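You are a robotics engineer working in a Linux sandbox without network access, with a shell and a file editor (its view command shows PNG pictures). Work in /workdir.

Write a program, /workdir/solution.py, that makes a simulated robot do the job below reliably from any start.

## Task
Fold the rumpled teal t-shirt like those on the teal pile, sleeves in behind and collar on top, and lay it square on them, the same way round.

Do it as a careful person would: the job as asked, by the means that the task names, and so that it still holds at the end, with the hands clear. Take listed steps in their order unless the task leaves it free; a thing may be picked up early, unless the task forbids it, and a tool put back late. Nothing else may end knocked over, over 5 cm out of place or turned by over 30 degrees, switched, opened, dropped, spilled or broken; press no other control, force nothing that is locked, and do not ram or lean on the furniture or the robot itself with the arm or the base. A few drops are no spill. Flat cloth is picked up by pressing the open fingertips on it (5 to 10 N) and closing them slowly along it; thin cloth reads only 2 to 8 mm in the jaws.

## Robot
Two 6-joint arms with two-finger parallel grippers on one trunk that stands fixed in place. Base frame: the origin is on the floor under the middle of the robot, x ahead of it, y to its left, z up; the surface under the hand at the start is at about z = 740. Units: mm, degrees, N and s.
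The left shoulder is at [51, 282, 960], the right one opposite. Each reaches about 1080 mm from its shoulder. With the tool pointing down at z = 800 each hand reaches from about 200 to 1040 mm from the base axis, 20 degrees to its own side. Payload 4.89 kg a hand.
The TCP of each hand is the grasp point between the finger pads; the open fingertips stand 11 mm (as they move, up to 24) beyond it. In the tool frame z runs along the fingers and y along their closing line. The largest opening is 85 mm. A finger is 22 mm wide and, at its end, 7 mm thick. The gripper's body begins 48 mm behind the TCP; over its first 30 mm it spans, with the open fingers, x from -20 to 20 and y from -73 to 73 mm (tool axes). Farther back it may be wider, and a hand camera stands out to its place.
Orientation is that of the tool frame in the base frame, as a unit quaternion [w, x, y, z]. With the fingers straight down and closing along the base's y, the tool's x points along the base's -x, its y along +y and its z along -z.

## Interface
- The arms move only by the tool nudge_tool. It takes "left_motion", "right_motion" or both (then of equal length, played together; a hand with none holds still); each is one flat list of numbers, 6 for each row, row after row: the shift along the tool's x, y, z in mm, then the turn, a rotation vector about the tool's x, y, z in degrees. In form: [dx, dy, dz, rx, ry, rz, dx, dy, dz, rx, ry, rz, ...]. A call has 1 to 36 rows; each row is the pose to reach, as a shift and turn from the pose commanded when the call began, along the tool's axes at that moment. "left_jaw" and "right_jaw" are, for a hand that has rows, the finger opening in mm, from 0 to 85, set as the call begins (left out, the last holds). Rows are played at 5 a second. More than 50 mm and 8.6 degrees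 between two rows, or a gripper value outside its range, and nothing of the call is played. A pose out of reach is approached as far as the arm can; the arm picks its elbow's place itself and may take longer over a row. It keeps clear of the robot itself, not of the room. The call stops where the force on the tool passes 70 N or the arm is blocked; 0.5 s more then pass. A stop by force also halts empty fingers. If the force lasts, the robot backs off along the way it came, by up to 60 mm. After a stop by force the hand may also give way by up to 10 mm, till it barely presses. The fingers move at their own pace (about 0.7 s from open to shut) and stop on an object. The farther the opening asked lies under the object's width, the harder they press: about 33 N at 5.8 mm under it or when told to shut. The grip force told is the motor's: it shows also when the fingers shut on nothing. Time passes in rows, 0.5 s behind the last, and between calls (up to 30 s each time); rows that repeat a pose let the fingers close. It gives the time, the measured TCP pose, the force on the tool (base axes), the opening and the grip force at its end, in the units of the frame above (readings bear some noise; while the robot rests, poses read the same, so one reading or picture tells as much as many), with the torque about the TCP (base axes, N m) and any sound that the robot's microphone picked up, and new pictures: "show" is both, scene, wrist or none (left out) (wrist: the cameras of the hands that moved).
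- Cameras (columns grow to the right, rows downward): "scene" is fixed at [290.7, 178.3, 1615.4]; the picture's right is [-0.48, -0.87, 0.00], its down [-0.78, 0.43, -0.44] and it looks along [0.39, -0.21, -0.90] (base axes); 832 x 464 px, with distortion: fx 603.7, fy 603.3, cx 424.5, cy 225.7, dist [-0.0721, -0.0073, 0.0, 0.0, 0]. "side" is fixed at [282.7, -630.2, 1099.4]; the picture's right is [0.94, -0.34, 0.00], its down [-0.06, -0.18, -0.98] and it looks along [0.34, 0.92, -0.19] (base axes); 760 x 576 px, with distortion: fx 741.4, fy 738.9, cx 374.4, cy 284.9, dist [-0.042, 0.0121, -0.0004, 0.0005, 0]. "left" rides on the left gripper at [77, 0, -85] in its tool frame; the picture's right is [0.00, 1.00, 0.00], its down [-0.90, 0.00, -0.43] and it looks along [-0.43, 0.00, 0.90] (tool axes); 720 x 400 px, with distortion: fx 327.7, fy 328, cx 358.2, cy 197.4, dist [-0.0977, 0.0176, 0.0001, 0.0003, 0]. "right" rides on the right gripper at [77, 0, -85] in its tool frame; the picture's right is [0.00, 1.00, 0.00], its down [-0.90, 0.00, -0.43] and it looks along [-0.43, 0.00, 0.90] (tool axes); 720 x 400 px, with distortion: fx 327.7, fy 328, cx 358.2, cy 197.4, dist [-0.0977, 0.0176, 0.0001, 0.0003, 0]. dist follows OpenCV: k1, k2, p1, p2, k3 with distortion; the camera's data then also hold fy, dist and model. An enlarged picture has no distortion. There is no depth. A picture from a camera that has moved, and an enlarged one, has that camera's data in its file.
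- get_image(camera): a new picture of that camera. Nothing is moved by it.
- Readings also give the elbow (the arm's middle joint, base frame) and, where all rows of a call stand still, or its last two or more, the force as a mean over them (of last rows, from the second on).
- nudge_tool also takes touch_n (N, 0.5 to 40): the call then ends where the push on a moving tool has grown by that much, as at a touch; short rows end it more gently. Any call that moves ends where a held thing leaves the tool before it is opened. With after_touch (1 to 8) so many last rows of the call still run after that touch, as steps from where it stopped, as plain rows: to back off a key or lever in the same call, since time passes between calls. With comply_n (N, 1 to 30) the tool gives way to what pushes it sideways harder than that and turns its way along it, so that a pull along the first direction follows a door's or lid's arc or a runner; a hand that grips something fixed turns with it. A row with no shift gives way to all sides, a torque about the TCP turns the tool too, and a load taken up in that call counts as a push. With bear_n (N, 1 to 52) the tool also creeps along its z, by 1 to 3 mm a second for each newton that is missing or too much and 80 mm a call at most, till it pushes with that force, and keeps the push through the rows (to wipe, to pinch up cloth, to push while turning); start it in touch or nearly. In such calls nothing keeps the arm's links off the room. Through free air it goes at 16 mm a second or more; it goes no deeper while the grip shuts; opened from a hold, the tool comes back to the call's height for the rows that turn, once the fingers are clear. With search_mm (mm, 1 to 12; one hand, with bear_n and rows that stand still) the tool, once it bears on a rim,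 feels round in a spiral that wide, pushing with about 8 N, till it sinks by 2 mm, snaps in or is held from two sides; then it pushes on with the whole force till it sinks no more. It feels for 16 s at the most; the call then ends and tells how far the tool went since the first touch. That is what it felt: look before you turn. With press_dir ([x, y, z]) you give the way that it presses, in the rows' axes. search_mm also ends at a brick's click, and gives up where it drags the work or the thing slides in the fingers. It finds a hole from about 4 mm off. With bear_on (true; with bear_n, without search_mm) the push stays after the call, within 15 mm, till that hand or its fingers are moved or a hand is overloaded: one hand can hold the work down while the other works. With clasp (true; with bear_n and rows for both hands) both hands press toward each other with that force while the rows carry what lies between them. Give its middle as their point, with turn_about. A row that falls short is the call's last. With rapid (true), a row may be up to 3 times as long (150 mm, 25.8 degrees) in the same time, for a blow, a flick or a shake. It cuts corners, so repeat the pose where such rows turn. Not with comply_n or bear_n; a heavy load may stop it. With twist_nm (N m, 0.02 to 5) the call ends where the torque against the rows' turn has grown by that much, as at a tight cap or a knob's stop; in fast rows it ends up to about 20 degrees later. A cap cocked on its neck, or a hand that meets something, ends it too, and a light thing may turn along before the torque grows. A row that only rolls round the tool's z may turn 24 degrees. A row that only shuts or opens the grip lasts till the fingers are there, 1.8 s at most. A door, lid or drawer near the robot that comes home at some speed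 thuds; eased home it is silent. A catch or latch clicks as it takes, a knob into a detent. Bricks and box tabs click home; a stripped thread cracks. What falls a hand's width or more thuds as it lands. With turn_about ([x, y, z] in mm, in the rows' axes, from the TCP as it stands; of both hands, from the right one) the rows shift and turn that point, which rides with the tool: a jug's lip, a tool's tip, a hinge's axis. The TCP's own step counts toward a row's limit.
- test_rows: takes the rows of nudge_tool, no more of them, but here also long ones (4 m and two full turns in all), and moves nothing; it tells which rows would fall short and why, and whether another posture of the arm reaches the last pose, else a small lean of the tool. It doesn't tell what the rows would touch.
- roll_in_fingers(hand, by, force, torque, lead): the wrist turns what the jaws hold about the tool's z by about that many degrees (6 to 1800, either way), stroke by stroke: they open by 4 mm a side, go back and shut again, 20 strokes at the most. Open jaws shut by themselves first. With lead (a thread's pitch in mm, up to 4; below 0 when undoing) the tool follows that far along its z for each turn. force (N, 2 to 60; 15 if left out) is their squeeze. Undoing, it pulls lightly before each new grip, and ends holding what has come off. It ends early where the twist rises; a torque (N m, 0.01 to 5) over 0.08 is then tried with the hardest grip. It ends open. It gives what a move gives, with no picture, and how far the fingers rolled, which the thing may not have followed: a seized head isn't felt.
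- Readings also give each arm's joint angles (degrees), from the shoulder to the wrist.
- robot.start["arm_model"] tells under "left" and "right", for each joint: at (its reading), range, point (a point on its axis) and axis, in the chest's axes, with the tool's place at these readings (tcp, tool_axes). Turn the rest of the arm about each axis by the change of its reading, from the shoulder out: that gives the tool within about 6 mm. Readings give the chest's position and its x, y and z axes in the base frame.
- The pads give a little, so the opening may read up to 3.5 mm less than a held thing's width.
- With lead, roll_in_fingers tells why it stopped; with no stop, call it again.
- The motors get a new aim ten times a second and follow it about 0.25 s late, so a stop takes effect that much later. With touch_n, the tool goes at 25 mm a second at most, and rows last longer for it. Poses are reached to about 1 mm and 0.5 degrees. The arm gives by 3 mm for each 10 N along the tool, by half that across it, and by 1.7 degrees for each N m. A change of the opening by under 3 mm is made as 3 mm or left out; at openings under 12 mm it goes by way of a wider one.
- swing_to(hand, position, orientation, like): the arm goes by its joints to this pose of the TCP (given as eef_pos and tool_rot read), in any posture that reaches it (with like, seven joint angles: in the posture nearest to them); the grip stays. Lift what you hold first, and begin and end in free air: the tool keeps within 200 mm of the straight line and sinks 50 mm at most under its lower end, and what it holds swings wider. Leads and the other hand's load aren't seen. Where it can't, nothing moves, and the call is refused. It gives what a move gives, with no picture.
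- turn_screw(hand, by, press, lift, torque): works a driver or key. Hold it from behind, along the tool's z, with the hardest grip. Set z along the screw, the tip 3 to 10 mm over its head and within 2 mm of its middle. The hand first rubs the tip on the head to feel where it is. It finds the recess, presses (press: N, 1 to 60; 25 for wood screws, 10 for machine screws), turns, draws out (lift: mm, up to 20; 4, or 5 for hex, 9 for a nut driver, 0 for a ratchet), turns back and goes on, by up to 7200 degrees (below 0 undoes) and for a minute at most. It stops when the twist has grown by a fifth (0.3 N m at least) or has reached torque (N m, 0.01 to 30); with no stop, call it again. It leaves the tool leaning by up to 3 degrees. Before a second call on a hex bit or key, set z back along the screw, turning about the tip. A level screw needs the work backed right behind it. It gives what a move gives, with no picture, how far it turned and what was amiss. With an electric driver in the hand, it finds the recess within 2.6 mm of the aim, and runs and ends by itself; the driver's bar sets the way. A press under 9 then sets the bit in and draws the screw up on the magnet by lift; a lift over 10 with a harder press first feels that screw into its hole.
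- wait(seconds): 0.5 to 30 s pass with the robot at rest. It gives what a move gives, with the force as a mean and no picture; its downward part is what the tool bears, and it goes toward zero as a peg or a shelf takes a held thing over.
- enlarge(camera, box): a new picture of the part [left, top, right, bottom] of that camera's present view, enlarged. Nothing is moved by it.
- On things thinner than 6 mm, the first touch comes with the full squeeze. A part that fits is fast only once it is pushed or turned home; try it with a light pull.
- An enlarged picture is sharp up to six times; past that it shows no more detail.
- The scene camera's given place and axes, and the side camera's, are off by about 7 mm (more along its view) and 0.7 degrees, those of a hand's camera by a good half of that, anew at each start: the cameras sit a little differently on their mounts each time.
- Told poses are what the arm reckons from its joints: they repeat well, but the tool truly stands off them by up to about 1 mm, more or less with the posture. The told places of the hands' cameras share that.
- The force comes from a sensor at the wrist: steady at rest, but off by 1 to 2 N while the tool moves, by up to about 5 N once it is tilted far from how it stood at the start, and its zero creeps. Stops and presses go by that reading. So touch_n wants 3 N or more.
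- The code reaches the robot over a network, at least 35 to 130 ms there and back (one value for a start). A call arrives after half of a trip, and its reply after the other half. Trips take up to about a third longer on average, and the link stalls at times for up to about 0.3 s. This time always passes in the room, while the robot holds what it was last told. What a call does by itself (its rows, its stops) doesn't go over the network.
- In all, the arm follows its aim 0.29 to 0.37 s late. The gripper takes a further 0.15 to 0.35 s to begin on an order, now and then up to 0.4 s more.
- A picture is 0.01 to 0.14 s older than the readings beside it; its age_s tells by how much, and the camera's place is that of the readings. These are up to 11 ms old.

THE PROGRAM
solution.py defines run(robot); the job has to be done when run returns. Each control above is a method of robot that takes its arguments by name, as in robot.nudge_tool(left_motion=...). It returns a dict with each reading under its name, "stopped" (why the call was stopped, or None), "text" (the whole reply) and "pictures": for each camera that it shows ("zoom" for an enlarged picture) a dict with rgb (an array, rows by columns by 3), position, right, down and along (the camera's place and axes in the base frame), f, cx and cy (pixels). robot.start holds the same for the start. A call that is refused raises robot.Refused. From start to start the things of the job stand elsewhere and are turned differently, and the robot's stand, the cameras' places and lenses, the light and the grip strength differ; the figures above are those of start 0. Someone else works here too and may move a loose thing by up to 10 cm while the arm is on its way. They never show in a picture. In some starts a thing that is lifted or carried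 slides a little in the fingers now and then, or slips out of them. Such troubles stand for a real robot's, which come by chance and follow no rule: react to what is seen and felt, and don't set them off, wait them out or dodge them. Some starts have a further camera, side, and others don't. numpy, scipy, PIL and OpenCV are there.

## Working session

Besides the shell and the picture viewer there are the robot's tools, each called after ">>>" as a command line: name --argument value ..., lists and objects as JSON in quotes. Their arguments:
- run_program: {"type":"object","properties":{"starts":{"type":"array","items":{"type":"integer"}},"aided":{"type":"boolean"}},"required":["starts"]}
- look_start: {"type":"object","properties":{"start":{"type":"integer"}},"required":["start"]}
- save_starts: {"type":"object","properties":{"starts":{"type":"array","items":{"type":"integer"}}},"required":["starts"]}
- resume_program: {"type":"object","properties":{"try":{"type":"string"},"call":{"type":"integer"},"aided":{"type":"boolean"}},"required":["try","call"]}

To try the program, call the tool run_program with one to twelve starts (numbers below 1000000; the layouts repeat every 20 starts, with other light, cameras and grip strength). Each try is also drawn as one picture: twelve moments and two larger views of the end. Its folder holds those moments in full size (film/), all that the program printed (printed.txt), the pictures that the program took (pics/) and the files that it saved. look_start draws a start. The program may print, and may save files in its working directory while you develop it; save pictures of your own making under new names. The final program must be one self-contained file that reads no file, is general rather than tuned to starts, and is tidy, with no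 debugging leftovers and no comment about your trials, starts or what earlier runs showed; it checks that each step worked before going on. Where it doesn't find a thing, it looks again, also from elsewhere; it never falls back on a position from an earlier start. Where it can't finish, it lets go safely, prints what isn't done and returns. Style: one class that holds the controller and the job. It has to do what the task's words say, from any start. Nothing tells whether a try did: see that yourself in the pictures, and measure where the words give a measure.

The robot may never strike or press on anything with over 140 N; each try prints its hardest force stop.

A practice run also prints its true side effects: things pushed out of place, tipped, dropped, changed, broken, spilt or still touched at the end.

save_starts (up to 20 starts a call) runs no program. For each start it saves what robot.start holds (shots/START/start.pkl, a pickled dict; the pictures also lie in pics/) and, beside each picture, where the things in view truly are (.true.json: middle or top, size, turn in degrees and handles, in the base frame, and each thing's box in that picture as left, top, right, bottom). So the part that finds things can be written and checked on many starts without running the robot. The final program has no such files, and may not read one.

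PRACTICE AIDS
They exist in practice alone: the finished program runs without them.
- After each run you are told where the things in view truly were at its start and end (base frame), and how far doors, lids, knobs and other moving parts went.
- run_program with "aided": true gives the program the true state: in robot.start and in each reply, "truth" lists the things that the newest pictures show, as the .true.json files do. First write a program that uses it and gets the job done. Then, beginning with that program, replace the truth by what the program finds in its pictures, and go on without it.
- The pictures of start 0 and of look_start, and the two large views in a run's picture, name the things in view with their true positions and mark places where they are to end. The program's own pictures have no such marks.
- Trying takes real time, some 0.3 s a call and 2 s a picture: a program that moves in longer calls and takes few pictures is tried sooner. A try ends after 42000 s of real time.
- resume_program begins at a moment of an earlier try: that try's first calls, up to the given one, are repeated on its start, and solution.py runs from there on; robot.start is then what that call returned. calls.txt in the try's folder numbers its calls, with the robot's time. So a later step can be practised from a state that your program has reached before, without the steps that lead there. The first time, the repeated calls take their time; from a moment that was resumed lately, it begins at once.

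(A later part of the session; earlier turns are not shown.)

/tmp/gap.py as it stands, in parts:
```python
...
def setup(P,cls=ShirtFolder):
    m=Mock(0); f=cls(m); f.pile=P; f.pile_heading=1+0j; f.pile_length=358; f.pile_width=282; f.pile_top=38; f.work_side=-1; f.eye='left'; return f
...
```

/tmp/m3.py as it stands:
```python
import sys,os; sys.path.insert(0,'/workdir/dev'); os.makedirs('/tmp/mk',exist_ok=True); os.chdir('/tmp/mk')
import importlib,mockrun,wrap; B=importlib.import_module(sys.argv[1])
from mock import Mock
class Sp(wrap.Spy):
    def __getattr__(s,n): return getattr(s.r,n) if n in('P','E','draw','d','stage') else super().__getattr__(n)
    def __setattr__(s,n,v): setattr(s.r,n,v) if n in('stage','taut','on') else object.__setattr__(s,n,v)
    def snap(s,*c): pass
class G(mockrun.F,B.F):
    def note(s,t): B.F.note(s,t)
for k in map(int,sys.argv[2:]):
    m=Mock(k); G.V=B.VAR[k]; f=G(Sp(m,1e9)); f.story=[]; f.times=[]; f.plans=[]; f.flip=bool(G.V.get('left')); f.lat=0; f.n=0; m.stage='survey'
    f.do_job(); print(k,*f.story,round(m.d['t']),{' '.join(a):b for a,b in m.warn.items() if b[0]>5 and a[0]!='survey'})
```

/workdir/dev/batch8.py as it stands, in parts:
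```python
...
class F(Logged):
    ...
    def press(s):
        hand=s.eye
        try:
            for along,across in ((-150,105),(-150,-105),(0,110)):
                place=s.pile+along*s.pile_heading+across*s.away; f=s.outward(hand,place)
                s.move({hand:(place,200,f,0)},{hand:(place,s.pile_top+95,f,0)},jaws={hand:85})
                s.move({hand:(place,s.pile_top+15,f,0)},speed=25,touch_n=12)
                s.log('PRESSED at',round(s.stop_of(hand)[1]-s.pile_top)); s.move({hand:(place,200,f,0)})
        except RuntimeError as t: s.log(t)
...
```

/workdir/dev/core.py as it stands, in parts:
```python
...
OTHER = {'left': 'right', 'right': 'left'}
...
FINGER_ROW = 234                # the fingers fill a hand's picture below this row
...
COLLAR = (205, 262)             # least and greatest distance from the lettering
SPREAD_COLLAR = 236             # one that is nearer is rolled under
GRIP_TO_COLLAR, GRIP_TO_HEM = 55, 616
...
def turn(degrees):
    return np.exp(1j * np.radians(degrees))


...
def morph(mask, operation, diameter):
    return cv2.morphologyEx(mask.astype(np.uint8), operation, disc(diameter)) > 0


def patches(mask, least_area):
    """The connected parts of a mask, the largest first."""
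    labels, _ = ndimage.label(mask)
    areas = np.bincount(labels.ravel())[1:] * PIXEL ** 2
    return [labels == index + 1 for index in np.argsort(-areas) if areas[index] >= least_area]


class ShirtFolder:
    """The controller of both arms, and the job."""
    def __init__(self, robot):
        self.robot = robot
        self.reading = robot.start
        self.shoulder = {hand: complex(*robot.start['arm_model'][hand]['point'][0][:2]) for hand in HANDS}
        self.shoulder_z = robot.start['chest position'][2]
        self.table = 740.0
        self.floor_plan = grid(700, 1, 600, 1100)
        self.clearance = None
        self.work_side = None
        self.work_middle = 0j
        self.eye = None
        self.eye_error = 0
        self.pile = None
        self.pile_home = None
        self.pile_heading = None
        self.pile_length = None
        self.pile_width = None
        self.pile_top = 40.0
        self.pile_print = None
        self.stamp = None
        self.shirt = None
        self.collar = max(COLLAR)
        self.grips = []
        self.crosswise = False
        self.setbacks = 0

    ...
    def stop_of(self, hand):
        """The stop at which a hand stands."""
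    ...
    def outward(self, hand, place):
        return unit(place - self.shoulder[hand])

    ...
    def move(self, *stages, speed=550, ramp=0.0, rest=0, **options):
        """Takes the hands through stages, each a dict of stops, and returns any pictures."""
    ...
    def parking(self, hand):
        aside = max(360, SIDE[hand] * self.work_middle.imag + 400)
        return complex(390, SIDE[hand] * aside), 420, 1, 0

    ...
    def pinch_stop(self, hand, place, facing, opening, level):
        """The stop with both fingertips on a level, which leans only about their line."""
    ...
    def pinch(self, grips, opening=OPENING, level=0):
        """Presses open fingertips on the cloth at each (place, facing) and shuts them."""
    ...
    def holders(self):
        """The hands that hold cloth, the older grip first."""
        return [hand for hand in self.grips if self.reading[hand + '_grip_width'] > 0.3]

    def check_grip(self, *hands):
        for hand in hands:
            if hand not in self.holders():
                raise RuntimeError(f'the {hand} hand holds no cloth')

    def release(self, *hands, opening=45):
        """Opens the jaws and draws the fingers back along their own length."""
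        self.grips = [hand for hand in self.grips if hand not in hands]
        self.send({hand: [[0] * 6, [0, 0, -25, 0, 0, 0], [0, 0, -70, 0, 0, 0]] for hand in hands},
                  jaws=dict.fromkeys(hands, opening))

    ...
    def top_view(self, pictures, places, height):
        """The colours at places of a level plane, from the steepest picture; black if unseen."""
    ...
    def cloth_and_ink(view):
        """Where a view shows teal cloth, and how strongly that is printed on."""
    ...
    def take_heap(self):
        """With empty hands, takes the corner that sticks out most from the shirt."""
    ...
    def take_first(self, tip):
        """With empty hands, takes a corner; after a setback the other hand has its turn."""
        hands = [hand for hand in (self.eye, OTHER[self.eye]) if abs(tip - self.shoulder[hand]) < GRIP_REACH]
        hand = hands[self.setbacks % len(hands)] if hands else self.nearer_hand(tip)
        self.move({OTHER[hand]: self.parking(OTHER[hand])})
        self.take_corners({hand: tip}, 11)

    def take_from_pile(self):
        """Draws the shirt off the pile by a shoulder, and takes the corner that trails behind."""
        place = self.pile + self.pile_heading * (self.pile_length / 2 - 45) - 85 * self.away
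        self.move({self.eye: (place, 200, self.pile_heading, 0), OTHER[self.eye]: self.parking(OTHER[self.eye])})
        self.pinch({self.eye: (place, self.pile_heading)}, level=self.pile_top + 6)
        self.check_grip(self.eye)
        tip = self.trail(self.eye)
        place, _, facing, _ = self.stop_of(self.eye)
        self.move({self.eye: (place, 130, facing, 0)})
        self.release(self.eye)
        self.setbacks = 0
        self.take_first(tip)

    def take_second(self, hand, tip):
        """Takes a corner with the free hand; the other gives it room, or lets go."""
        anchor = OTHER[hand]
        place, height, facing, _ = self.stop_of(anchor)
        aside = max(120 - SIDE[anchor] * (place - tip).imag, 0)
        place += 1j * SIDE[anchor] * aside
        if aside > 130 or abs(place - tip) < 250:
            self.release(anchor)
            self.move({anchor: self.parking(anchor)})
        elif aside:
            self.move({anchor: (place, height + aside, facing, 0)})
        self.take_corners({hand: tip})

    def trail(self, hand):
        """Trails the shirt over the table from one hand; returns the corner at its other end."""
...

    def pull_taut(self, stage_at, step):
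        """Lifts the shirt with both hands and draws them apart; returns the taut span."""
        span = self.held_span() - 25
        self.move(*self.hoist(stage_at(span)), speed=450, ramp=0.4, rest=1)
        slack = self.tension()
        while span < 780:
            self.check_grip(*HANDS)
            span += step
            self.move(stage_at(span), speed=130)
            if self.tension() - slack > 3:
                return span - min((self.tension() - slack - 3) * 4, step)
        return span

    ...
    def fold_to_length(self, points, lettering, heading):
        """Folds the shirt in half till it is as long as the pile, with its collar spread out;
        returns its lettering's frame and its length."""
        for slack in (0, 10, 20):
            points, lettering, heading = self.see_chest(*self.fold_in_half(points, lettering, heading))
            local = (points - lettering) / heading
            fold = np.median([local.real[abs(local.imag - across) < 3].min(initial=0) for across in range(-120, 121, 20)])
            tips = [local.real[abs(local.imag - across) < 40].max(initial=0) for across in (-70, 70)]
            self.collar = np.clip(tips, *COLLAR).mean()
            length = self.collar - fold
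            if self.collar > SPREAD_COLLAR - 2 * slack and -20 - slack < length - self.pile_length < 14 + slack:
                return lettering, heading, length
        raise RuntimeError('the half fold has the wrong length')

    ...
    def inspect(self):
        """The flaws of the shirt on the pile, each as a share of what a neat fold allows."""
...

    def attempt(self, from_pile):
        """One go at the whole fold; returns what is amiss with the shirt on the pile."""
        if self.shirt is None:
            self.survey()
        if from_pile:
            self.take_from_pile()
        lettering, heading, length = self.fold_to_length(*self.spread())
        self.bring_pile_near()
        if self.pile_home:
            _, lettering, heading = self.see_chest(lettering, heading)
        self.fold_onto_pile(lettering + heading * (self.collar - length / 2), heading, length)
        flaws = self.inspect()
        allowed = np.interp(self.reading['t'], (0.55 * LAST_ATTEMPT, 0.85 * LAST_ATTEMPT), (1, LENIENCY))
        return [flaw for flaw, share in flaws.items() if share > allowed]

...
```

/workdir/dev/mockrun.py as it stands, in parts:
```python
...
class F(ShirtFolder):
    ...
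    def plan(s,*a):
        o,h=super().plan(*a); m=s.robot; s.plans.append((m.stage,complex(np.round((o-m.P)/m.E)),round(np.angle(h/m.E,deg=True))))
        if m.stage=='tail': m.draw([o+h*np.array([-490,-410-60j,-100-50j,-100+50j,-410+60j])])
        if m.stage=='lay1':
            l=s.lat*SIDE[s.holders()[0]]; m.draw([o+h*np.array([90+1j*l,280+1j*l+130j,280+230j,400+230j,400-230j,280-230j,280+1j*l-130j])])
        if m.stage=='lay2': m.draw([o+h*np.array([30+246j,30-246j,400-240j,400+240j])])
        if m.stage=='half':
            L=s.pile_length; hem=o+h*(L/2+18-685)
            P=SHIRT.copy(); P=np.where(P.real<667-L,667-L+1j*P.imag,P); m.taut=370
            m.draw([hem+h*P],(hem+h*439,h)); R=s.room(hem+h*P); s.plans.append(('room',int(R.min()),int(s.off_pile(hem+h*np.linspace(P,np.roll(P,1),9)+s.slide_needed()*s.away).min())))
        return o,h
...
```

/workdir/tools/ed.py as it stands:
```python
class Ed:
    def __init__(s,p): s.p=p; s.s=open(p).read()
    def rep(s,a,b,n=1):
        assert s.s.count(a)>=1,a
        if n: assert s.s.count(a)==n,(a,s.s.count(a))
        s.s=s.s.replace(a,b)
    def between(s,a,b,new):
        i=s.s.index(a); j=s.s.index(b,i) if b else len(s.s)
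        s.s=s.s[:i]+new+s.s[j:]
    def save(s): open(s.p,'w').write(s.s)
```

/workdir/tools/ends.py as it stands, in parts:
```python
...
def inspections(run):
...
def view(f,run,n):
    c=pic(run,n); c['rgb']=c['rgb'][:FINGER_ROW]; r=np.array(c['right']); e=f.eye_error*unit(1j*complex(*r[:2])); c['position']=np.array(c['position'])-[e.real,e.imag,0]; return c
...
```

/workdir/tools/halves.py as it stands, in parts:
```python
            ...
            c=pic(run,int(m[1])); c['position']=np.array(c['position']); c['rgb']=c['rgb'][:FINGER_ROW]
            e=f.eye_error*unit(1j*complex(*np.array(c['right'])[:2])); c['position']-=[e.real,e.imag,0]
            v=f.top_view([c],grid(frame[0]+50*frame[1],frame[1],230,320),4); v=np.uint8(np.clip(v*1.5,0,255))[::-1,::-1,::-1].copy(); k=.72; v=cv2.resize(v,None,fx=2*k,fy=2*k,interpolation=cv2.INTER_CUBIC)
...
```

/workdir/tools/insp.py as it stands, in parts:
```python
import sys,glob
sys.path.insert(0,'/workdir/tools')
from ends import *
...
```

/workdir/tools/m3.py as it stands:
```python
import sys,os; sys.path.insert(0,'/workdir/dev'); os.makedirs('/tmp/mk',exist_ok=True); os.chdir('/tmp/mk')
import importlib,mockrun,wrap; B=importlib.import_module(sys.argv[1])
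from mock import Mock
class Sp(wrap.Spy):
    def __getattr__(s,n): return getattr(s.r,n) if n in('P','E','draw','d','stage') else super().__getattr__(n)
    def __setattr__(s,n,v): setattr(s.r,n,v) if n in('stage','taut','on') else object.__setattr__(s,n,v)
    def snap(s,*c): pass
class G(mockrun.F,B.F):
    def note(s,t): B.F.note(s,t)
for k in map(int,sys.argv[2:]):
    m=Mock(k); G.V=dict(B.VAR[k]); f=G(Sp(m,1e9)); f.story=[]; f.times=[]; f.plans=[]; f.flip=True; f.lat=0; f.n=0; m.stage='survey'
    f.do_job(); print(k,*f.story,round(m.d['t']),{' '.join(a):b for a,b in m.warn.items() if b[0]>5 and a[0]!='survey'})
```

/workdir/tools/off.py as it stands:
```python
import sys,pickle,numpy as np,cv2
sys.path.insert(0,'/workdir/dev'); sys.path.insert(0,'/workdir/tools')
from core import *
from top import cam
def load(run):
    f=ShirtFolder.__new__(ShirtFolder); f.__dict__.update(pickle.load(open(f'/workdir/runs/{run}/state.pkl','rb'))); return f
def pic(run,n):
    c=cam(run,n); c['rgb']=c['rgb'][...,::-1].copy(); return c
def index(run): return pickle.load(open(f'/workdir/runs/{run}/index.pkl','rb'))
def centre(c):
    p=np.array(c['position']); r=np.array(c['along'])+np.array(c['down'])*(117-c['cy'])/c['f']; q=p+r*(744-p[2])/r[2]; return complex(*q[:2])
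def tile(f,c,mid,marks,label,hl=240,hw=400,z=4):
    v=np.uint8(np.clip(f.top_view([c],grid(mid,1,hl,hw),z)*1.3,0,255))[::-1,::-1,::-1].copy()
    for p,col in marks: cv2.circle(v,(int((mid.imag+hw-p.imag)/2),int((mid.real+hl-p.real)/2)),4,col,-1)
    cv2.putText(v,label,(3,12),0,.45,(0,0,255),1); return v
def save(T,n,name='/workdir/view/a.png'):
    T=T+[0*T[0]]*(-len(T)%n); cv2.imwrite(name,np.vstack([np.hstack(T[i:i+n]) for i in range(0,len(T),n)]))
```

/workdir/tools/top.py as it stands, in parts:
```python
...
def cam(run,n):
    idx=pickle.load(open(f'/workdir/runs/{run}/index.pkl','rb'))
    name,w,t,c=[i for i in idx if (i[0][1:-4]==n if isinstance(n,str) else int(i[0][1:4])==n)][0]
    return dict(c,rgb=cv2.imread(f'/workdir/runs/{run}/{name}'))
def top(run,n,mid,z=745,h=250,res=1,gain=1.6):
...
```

```bash
cd /workdir; cat > /tmp/r.py <<'EOF'
import sys; sys.path.insert(0,'/tmp')
from gap import *
f=setup(650+386j)
for r in range(880,1060,15):
    p=f.shoulder['right']+r*turn(30)
    try: print(r,np.round(f.pinch_stop('right',p,turn(78),40,0)[3]),end='; ')
    except RuntimeError: print(r,'no',end='; ')
print()
for r in range(880,1060,15):
    p=f.shoulder['left']+r*turn(-50)
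    try: print(r,np.round(f.pinch_stop('left',p,turn(-50),40,0)[3]),end='; ')
    except RuntimeError: print(r,'no',end='; ')
print(f.shoulder)
EOF
python3 /tmp/r.py; grep -n "plan\|TROUBLE\|grip " /tmp/mk/log.txt | grep -B8 -m2 "TROUBLE the shirt lies" | cut -c1-150
```

```text
880 0j; 895 0j; 910 (1+6j); 925 (2+12j); 940 (4+18j); 955 (5+23j); 970 (6+29j); 985 (15+21j); 1000 (19+26j); 1015 (29+17j); 1030 no; 1045 no; 
880 0j; 895 0j; 910 (3-3j); 925 (5-6j); 940 (8-9j); 955 (10-12j); 970 (13-15j); 985 (15-18j); 1000 (19-23j); 1015 (22-26j); 1030 no; 1045 no; {'left': (60+420j), 'right': (60-420j)}
6102:[29|2|58.3]    plan (484+292j) 0
6117:[40|3|77.0]    plan (484+292j) 0
6140:[57|3|102.0]    plan (484+292j) 0
6153:[67|4|120.2]    grip (181+192j)
6155:[67|4|120.2]    grip (181-192j)
6159:[70|4|126.2]    plan (612+148j) 85
6169:[77|4|140.1]    grip (185+192j)
6171:[77|4|140.1]    grip (181-192j)
6172:[77|4|140.1]    TROUBLE the shirt lies out of reach
--
6197:[95|4|170.5]    plan (484+292j) 0
6212:[106|5|190.1]    plan (484+292j) 0
6235:[123|5|215.1]    plan (484+292j) 0
6248:[133|5|233.3]    grip (181+192j)
6250:[133|5|233.3]    grip (181-192j)
6254:[136|6|239.3]    plan (612+148j) 85
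6264:[143|6|253.2]    grip (185+192j)
6266:[143|6|253.2]    grip (181-192j)
6267:[143|6|253.2]    TROUBLE the shirt lies out of reach
```

```bash
cd /workdir; for r in 143 154 156; do tail -2 runs/013_start$r/printed.txt | cut -c1-500; done; grep -n "STORY\|TAUT\|corner\| end \|hem \|TRUTH" runs/013_start156/log.txt | sed -n '/frompile/,$p' | python3 -c "
import sys,re
last=None
for l in sys.stdin:
    if 'TRUTH' in l:
        T=eval(l[l.index('{'):]); last=[[round(x) for x in q] for q in T['own_corners']]
    else:
        print(l.strip()[:80], last if 'corner' in l or 'TAUT' in l else '')
"
```

```text
time up 366
heap tail T798 T711 hem T458 down half T436 slide-155 L338 pile A w6.5/7.8 off(-6+34j)/4/0.89 t215 faults:sticks slide156 !it sticks out frompile tail T616 T566 T602 hem T417 down half end 366 10225
The shirt lies folded on the pile.
heap tail T800 T702 hem !stopped in row 1 (right hand tail T771 T709 hem T461 down half T394 slide-50 L373 pile B w8.1/6.7 off(13+2j)/0/0.93 t276 slide47 end 293 8133
time up 337
heap tail T811 T743 hem T485 down half T414 L365 pile C w8.4/9.3 off(-0+42j)/10/0.76 t185 faults:print,lies,sticks !its print is creased or hidd frompile tail T696 T608 T681 tail T729 end 337 10352
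197:[128|6138|185.3]    STORY frompile 
204:[134|6362|195.0]    STORY tail 
214:[139|6699|203.5]    end (660-26j) expected (617-138j) 
215:[140|6758|205.5] attempt/take_tail/take_second/take_corners L[949, 196, 1220 [[656, -34, 742], [833, 20, 742], [974, 190, 1051], [914, 181, 747]]
217:[140|6758|205.5]    corner (658-32j) 32 [[656, -34, 742], [833, 20, 742], [974, 189, 1051], [914, 181, 747]]
218:[141|6792|206.8] attempt/take_tail/take_second/take_corners/pinch L[950, 196 [[656, -34, 742], [833, 20, 742], [974, 189, 1051], [914, 181, 747]]
219:[142|6821|208.1] attempt/take_tail/take_second/take_corners/pinch L[949, 195 [[656, -34, 742], [833, 20, 742], [974, 189, 1051], [914, 181, 747]]
221:[143|6842|209.0] attempt/take_tail/take_second/take_corners/pinch/shift L[94 [[660, -35, 742], [833, 20, 742], [973, 189, 1052], [914, 181, 748]]
222:[144|6972|214.7] attempt/take_tail/take_second/take_corners/pinch/shift L[94 [[660, -35, 742], [833, 20, 742], [973, 189, 1052], [914, 181, 748]]
233:[148|7177|223.0]    TAUT 697 ['left', 'right'] [[529, -376, 1439], [568, -141, 1068], [531, 251, 1313], [507, 14, 1112]]
242:[155|7359|230.7]    end (729-145j) expected (682-28j) 
245:[157|7398|234.6] attempt/lay_out/take_corners L[923, 203, 1008] F[0, -1, 1]  [[1019, -344, 742], [759, -151, 742], [923, 250, 776], [745, 8, 745]]
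246:[157|7398|234.6]    corner (735-143j) 9 [[1019, -344, 742], [759, -151, 742], [923, 250, 776], [745, 8, 745]]
247:[157|7398|234.6]    corner (1022+163j) 145 [[1019, -344, 742], [759, -151, 742], [923, 250, 776], [745, 8, 745]]
248:[158|7401|236.0] attempt/lay_out/take_corners/pinch L[1008, 173, 836] F[0, 0 [[1019, -344, 742], [759, -151, 742], [923, 250, 776], [745, 8, 745]]
249:[159|7422|237.3] attempt/lay_out/take_corners/pinch L[1008, 174, 768] F[0, 0 [[1019, -344, 742], [759, -151, 742], [923, 250, 776], [745, 8, 745]]
251:[160|7444|238.2] attempt/lay_out/take_corners/pinch/shift L[1008, 174, 768]  [[1019, -344, 742], [760, -151, 741], [923, 249, 776], [745, 8, 745]]
252:[161|7465|239.1] attempt/lay_out/take_corners/pinch/shift L[1008, 174, 768]  [[1019, -344, 742], [760, -151, 741], [923, 249, 776], [745, 8, 745]]
253:[162|7518|241.2] attempt/lay_out/take_corners/pinch/shift L[1000, 165, 769]  [[1019, -344, 742], [760, -151, 741], [923, 249, 776], [745, 8, 745]]
268:[168|7725|250.2]    TAUT 608 ['right', 'left'] [[561, -208, 1035], [526, -322, 1402], [510, 203, 1322], [527, -154, 1364]]
277:[175|7967|258.8]    end (673-158j) expected (682-28j) 
278:[175|7967|258.8]    hem None 
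279:[176|8039|261.3] attempt/lay_out/take_second/take_corners L[972, 194, 891] F [[703, -219, 742], [958, -258, 755], [930, 226, 744], [919, -137, 760]]
280:[176|8039|261.3]    corner (673-160j) -4 [[703, -219, 742], [958, -258, 755], [930, 226, 744], [919, -137, 760]]
281:[177|8071|262.4] attempt/lay_out/take_second/take_corners/pinch L[972, 194,  [[703, -219, 742], [958, -258, 755], [930, 226, 744], [919, -137, 760]]
282:[178|8108|263.8] attempt/lay_out/take_second/take_corners/pinch L[972, 194,  [[703, -219, 742], [958, -258, 755], [930, 226, 744], [919, -137, 760]]
284:[179|8148|265.3] attempt/lay_out/take_second/take_corners/pinch/shift L[972, [[703, -220, 742], [958, -258, 755], [930, 226, 744], [919, -137, 760]]
299:[185|8584|273.8]    TAUT 681 ['left', 'right'] [[551, -357, 1395], [621, -147, 1180], [513, 221, 1339], [634, -18, 1333]]
310:[192|8769|281.3]    end (810-81j) expected (682-28j) 
311:[192|8769|281.3]    hem None 
315:[195|8816|287.9] attempt/lay_out/take_second/take_corners L[783, -63, 1004]  [[972, -275, 772], [880, -147, 742], [931, 228, 741], [1016, -42, 766]]
316:[195|8816|287.9]    corner (814-77j) -24 [[972, -275, 772], [880, -147, 742], [931, 228, 741], [1016, -42, 766]]
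317:[196|8819|289.6] attempt/lay_out/take_second/take_corners/pinch L[830, -85,  [[972, -275, 772], [880, -147, 742], [931, 228, 741], [1016, -42, 766]]
318:[197|8831|290.9] attempt/lay_out/take_second/take_corners/pinch L[831, -84,  [[972, -275, 772], [880, -147, 742], [931, 228, 741], [1016, -42, 766]]
319:[198|8850|291.9] attempt/lay_out/take_second/take_corners/pinch/shift L[831, [[972, -275, 772], [880, -147, 742], [931, 228, 741], [1016, -42, 766]]
320:[199|8887|293.4] attempt/lay_out/take_second/take_corners/pinch/shift L[832, [[972, -275, 772], [880, -147, 742], [931, 228, 741], [1016, -42, 766]]
322:[199|8887|293.4]    STORY tail 
332:[204|9115|302.9]    end (667-5j) expected (617-138j) 
333:[205|9162|304.8] attempt/take_tail/take_second/take_corners L[950, 196, 1223 [[864, 139, 880], [970, 168, 1151], [877, 5, 758], [826, -48, 750]]
335:[205|9162|304.8]    corner (661-5j) 15 [[865, 142, 879], [970, 168, 1151], [877, 5, 758], [826, -48, 750]]
336:[206|9184|306.0] attempt/take_tail/take_second/take_corners/pinch L[950, 196 [[865, 142, 879], [970, 168, 1151], [877, 5, 758], [826, -48, 750]]
338:[207|9238|308.2] attempt/take_tail/take_second/take_corners/pinch L[950, 196 [[864, 142, 879], [970, 168, 1151], [877, 5, 758], [826, -48, 750]]
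339:[208|9323|311.1] attempt/take_tail/take_second/take_corners/pinch/shift L[95 [[864, 142, 879], [970, 168, 1151], [877, 5, 758], [826, -48, 750]]
352:[213|9656|319.1]    TAUT 729 ['left', 'right'] [[602, 129, 1161], [575, 291, 1402], [597, -95, 1178], [556, -321, 1237]]
360:[220|9986|327.1]    end (821+103j) expected (682-28j) 
361:[221|10037|329.0] attempt/lay_out/take_second/take_corners L[820, 103, 994]  [[854, 133, 744], [996, 197, 751], [871, -91, 741], [905, -314, 747]]
362:[221|10037|329.0]    corner (823+107j) -17 [[854, 133, 744], [996, 197, 751], [871, -91, 741], [905, -314, 747]]
363:[222|10062|330.1] attempt/lay_out/take_second/take_corners/pinch L[841, 101, [[854, 133, 744], [996, 197, 751], [871, -91, 741], [905, -314, 747]]
364:[223|10116|331.5] attempt/lay_out/take_second/take_corners/pinch L[841, 102, [[854, 133, 744], [996, 197, 751], [871, -91, 741], [905, -314, 747]]
366:[224|10346|337.2] attempt/lay_out/take_second/take_corners/pinch/shift L[842 [[855, 132, 741], [996, 197, 751], [871, -91, 741], [905, -314, 747]]
```

```bash
cd /workdir; cat > /tmp/e10.py <<'EOF'
import sys; sys.path.insert(0,'/workdir/tools')
from ed import Ed
e=Ed('/workdir/dev/core.py')
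e.rep("SPREAD_COLLAR = 236 ","SPREAD_COLLAR = 224 ")
e.rep("        for slack in (0, 10, 20):\n","        for slack in (0, 8):\n")
e.rep("-20 - slack < length - self.pile_length < 14 + slack","-22 - slack < length - self.pile_length < 26 + slack")
e.between("    def take_from_pile(self):","    def take_second(",'''    def take_from_pile(self):
        """Takes hold of the shirt that lies on the pile, by a shoulder."""
        place = self.pile + self.pile_heading * (self.pile_length / 2 - 45) - 85 * self.away
        self.move({self.eye: (place, 200, self.pile_heading, 0), OTHER[self.eye]: self.parking(OTHER[self.eye])})
        self.pinch({self.eye: (place, self.pile_heading)}, level=self.pile_top + 6)
        self.check_grip(self.eye)

''')
e.rep('''    def pull_taut(''','''    def unfold(self, on_pile):
        """Takes a true corner of a folded shirt: the one that trails behind another grip."""
        if on_pile:
            self.take_from_pile()
        else:
            self.take_heap()
        hand, = self.holders()
        tip = self.trail(hand)
        place, _, facing, _ = self.stop_of(hand)
        self.move({hand: (place, 130, facing, 0)})
        self.release(hand)
        self.setbacks = 0
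        self.take_first(tip)

    def pull_taut(''')
e.rep('''    def attempt(self, from_pile):''','''    def attempt(self, on_pile):''')
e.rep('''        if from_pile:
            self.take_from_pile()
        lettering''','''        else:
            self.unfold(on_pile)
        lettering''')
e.save()
e=Ed('/workdir/dev/mockrun.py')
e.rep("L=s.pile_length; hem=o+h*(L/2+18-685)","L=s.pile_length-18; hem=o+h*(L/2+9-685)")
e.save()
e=Ed('/workdir/dev/batch8.py')
e.rep("f=s.outward(hand,place)","f=s.away; le=25*s.away*(across>0)")
e.s=e.s.replace(",f,0)",",f,le)")
e.save()
EOF
python3 /tmp/e10.py; (for ks in "0 1" "2 3" "4 5" "6 7" "8 10" "13 14" "16 17"; do python3 tools/m3.py batch8 $ks > "/tmp/m_${ks// /_}.txt" 2>&1 & done; wait); cat /tmp/m_*_*.txt | grep -v "^Beginning\|^The shirt" | sed 's/heap tail T780 T718 hem//; s/flaws[^ ]*//g' | cut -c1-500; nproc
```

```text
0  T501 down half T386 L360/244 pile B w7.0/7.0  t157  frompile tail T780 T718 hem T501 down half T386 L360/244 pile D w7.0/7.0  t320 322 {}
1  T501 down half T387 L358/242 slide-255 pile D w7.0/7.0  t173 slide251 frompile tail T780 T718 hem T501 down half T387 L357/242 slide-240 pile B w7.0/7.0  t343 slide237 356 {}
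13  T504 down half T386 L358/243 slide-70 pile B w7.0/7.0  t169 slide68 frompile tail T780 T718 hem T504 down half T386 L359/245 slide-80 pile D w7.0/7.0  t332 slide78 343 {}
14  T504 down half T386 L358/243 slide-65 pile D w7.0/7.0  t169 slide63 frompile tail T780 T717 hem T501 down half T387 L358/243 slide-55 pile B w7.0/7.0  t331 slide53 342 {}
16  T504 down half T387 L359/243 pile B w7.0/7.0  t157 frompile tail T780 T718 hem T504 down half T386 L359/243 pile D w7.0/7.0  t298 300 {}
17  T504 down half T386 L360/244 slide-35 pile D w7.0/7.0  t169 slide32 frompile tail T781 T718 hem T501 down half T387 L360/244 pile B w7.0/7.0  t318 321 {}
2  T501 down half T386 L360/244 pile B w7.0/7.0  t156 frompile tail T780 T718 hem T501 down half T387 L360/244 pile D w7.0/7.0  t297 299 {}
3  T500 down half T387 L360/244 slide-185 pile D w7.0/7.0  t170 slide181 frompile tail T781 T718 hem T500 down half T387 L360/244 slide-170 pile B w7.0/7.0  t335 slide167 348 {}
4  T501 down half T386 L358/242 pile B w7.0/7.0  t157 frompile tail T780 T718 hem T501 down half T387 L358/242 pile D w7.0/7.0  t298 300 {}
5  T501 down half T386 L360/244 pile D w7.0/7.0  t157  frompile tail T780 T718 hem T501 down half T387 L360/244 pile B w7.0/7.0  t320 322 {'half arms7-0': (10, -182, -500, 377, 177, -596, 377)}
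6  T504 down half T386 L359/243 slide-95 pile B w7.0/7.0  t170 slide92 frompile tail T781 T718 hem T504 down half T387 L358/242 slide-100 pile D w7.0/7.0  t333 slide96 345 {}
7 heap tail T780 T717 hem T504 down half T387 L360/244 pile D w7.0/7.0  t157  frompile tail T780 T718 hem T504 down half T387 L360/244 pile B w7.0/7.0  t320 322 {'half arms7-0': (10, -182, -500, 377, 177, -596, 377)}
8  T504 down half T386 L360/244 pile B w7.0/7.0  t157 frompile tail T780 T718 hem T504 down half T386 L360/244 pile D w7.0/7.0  t298 300 {'half arms7-0': (10, -182, -500, 377, 177, -596, 377)}
10 heap tail T781 T718 hem T501 down half T387 L358/243 pile D w7.0/7.0  t157 frompile tail T781 T718 hem T501 down half T386 L358/243 pile B w7.0/7.0  t300 302 {}
2
```

```bash
cd /workdir; cat > /tmp/c.py <<'EOF'
import sys,glob
sys.path.insert(0,'/workdir/tools')
from ends import *
import core,core_b7
T=[]
for run in ['013_start142','013_start140','013_start144','013_start150','013_start156','012_start125','012_start133','011_start107']:
    f=load(run); pics=[]
    for name,w,t,c in index(run)[:6]:
        im=cv2.imread(f'/workdir/runs/{run}/{name}')[...,::-1]; pics.append(dict(c,rgb=np.ascontiguousarray(im[:FINGER_ROW]),position=np.array(c['position'])))
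    v=f.top_view(pics,f.floor_plan,10); a=core.ShirtFolder.cloth_and_ink(v)[0]; b=core_b7.ShirtFolder.cloth_and_ink(v)[0]
    im=np.uint8(np.clip(v,0,255)); im[a&~b]=(255,0,0); im[b&~a]=(255,0,255); im[a&b]=im[a&b]*.5+(0,120,0)
    T.append(cv2.resize(im[::-1,::-1,::-1],None,fx=.5,fy=.5,interpolation=cv2.INTER_AREA)); print(run,[int(p.sum()*4/1000) for p in patches(morph(a,cv2.MORPH_OPEN,30),1000)])
save(T,3)
for d in sorted(glob.glob('/workdir/runs/013_*')):
    run=d.split('/')[-1]; f=load(run)
    for n,(P,E),t,truth in inspections(run):
        f.pile,f.pile_heading=P,E; f.look=lambda *a:[view(f,run,n)]
        print(run,*['%.2f'%x for x in f.inspect().values()])
EOF
python3 /tmp/c.py
```

```text
013_start142 [100, 43]
013_start140 [99, 45]
013_start144 [100, 45]
013_start150 [97, 50]
013_start156 [100, 47]
012_start125 [101, 45]
012_start133 [98, 47]
011_start107 [97, 43]
013_start140 0.38 0.32 0.22 0.82 1.07
013_start141 0.85 0.59 0.33 0.55 1.87
013_start143 1.16 0.47 0.98 1.73 2.13
013_start144 0.55 0.24 0.54 0.45 0.67
013_start145 1.30 1.04 0.54 0.77 1.33
013_start146 1.15 0.47 1.09 0.73 0.83
013_start147 0.59 0.79 0.11 0.59 0.67
013_start148 1.19 0.64 0.43 0.32 0.93
013_start150 0.93 0.47 0.43 1.09 1.00
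013_start154 0.77 1.05 0.11 0.64 1.25
013_start156 2.64 0.71 2.50 1.32 1.60
```

View /workdir/view/a.png

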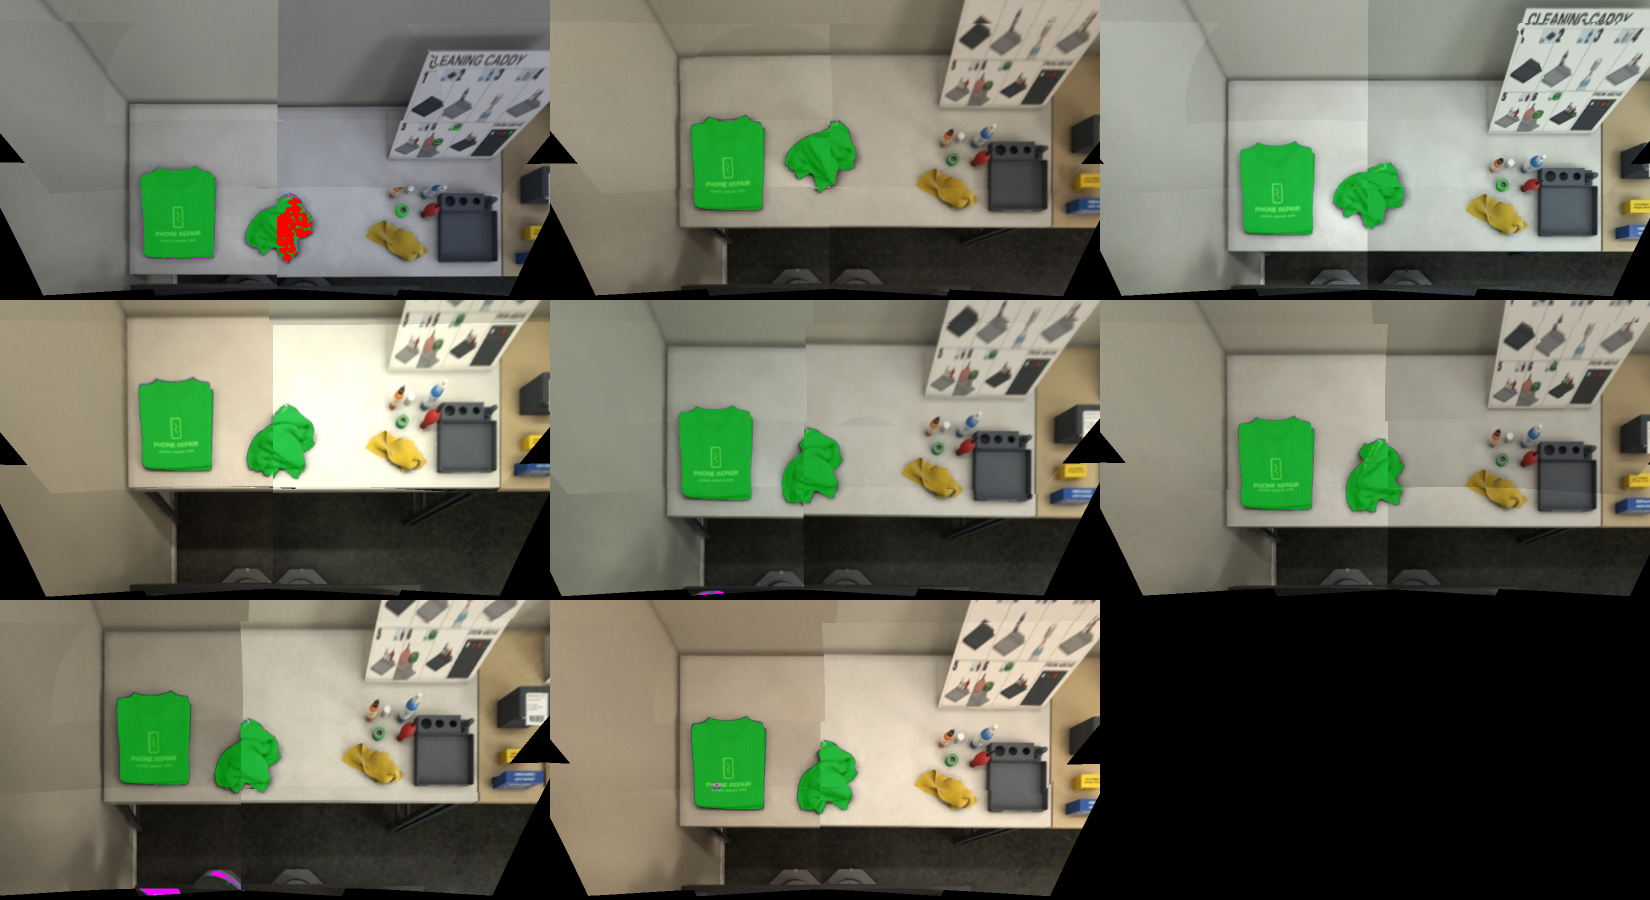

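```bash
cd /workdir; sed -i 's/f.eye_error\*unit(1j\*complex/f.eye_error*unit(-1j*complex/' tools/ends.py tools/halves.py; grep -n "eye_error" tools/*.py | cut -c1-160; python3 tools/insp.py '013_*' | cut -c1-120; grep -h "OFFSET\|survey " runs/013*/log.txt | grep -v " L\[" | cut -c1-110; python3 tools/finals.py '013_*' | grep " O "
```

```text
tools/ends.py:16:    c=pic(run,n); c['rgb']=c['rgb'][:FINGER_ROW]; r=np.array(c['right']); e=f.eye_error*unit(-1j*complex(*r[:2])); c['position']=np.array(c['po
tools/halves.py:18:            e=f.eye_error*unit(-1j*complex(*np.array(c['right'])[:2])); c['position']-=[e.real,e.imag,0]
013_start140 far near fold collar  118/ 6  134/ 8  170/16  163/14 sc 0.97 tilt  1.0 let  -68   1 crease 0.044 0.123 174 
013_start141 far near fold collar  134/28  129/ 4  161/ 2  174/14 sc 0.92 tilt -1.5 let  -45   8 crease 0.036 0.117 178 
013_start143 far near fold collar  138/10  130/ 4  178/32  154/18 sc 0.90 tilt  4.5 let  -61  15 crease 0.035 0.119 176 
013_start144 far near fold collar  126/10  135/10  170/ 6  171/16 sc 0.95 tilt -3.0 let  -59   9 crease 0.030 0.113 180 
013_start145 far near fold collar  132/10  136/10  173/20  155/14 sc 0.88 tilt  2.5 let  -74   1 crease 0.035 0.089 178 
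013_start146 far near fold collar  134/12  139/ 2  184/ 8  157/20 sc 0.90 tilt  5.5 let  -56  -6 crease 0.038 0.106 180 
013_start147 far near fold collar  135/ 8  135/ 7  163/ 2  168/12 sc 0.95 tilt  0.0 let  -68   7 crease 0.030 0.085 177 
013_start148 far near fold collar  125/10  137/ 6  178/14  156/16 sc 0.89 tilt  2.0 let  -72   6 crease 0.039 0.097 179 
013_start150 far near fold collar  129/ 6  134/10  176/12  156/23 sc 0.92 tilt  2.0 let  -38   4 crease 0.031 0.092 176 
013_start154 far near fold collar  146/ 9  138/ 4  178/10  156/29 sc 0.93 tilt -0.5 let  -43   2 crease 0.027 0.084 182 
013_start156 far near fold collar  137/24  133/ 8  181/24  153/14 sc 0.76 tilt 11.5 let  -72   8 crease 0.043 0.121 177 
[15|138|30.7]    survey 739.5 38.9 (646+386j) 1.5 348 276 (-83-2j) (-3+3j)
[117|6736|194.1]    OFFSET (13+4j) 0.5 0.97 []
[15|145|31.0]    survey 740.3 38.3 (595+736j) 1.5 356 282 (-85+0j) (-9-1j)
[129|6493|206.9]    OFFSET (1+0j) -2.0 0.92 []
[15|139|30.6]    survey 739.9 38.7 (748+585j) 1.5 352 278 (-85-1j) (-4+2j)
[129|6541|209.3]    OFFSET (-6+34j) 4.5 0.89 ['it sticks out']
[15|141|30.7]    survey 739.9 38.9 (547+384j) 1.5 360 284 (-86+1j) (-3+5j)
[117|6847|182.8]    OFFSET (14-1j) -2.0 0.95 []
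[15|144|31.0]    survey 739.6 39.0 (646+385j) 1.5 356 282 (-85+0j) (-6-10j)
[117|6671|193.5]    OFFSET (3+11j) 2.0 0.89 []
[15|147|33.1]    survey 740.0 37.9 (695+535j) 1.5 360 288 (-86+0j) (-2+2j)
[130|6801|215.8]    OFFSET (7+17j) 5.5 0.9 []
[15|141|29.9]    survey 739.9 38.7 (647+383j) 0.8 354 280 (-87+1j) (-2-4j)
[122|6990|192.0]    OFFSET (9+8j) -0.0 0.95 []
[15|145|31.6]    survey 740.1 38.0 (645+384j) 0.2 358 282 (-86+0j) (1-3j)
[118|6231|183.4]    OFFSET (8+15j) 2.0 0.89 []
[15|135|30.3]    survey 740.2 38.8 (797+388j) 1.5 352 278 (-86-1j) (2+6j)
[121|6596|189.9]    OFFSET (18+12j) 2.0 0.92 []
[15|143|31.0]    survey 739.2 38.6 (794+436j) 1.2 364 288 (-87+1j) (-3-5j)
[177|8024|270.4]    OFFSET (13+2j) 0.0 0.93 []
[15|132|29.8]    survey 740.0 38.7 (694+434j) 0.2 354 280 (-83+0j) (-10+0j)
[120|6118|179.3]    OFFSET (-0+42j) 10.0 0.76 ['its print is creased or hidden', 'it lies askew', 'it sticks o
140 O  165,-124 160,133 -184,102 -171,-128 neck 174,-2 hem 48,-27 95,-90 sl 62,57 19,-71 top 837.0 length 361
141 O  170,-124 173,139 -120,142 -150,-121 neck 181,8 hem 84,1 52,-96 sl 2,-77 45,-55 top 847.0 length 341
143 O  139,-125 147,144 -203,136 -159,-130 neck 156,27 hem -94,-56 -81,54 sl 66,59 19,-57 top 846.0 length 339
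144 O  152,-137 180,124 -153,106 -165,-126 neck 174,6 hem 104,7 72,-86 sl 5,-68 20,-67 top 852.0 length 364
145 O  140,-137 145,134 -176,139 -170,-127 neck 157,14 hem 66,-9 52,-105 sl 36,41 -12,-66 top 836.0 length 354
146 O  167,-90 142,135 -179,131 -181,-118 neck 154,31 hem 50,39 71,-57 sl 79,41 0,-62 top 837.0 length 372
147 O  175,130 -145,139 -164,-120 159,-129 neck 175,12 hem 138,42 100,-20 sl 77,47 11,-67 top 832.0 length 345
148 O  153,-118 143,135 -188,109 -167,-131 neck 161,18 hem 61,-13 61,-71 sl 27,44 -13,-70 top 845.0 length 367
150 O  194,-50 166,144 -190,105 -181,-127 neck 164,11 hem 53,24 47,-39 sl 64,58 52,-66 top 843.0 length 374
154 O  129,-121 150,142 -180,149 -170,-129 neck 134,5 hem 53,38 70,-76 sl 77,49 18,-37 top 834.0 length 373
156 O  150,-118 164,114 -193,153 -179,-116 neck 153,36 hem 43,31 88,-34 sl 76,52 -25,-57 top 839.0 length 366
```

```bash
cd /workdir; cp dev/core.py dev/core_b8.py; cat solution.py
```

```text
import sys
sys.path.insert(0,'/workdir/dev')
from batch8 import run
```

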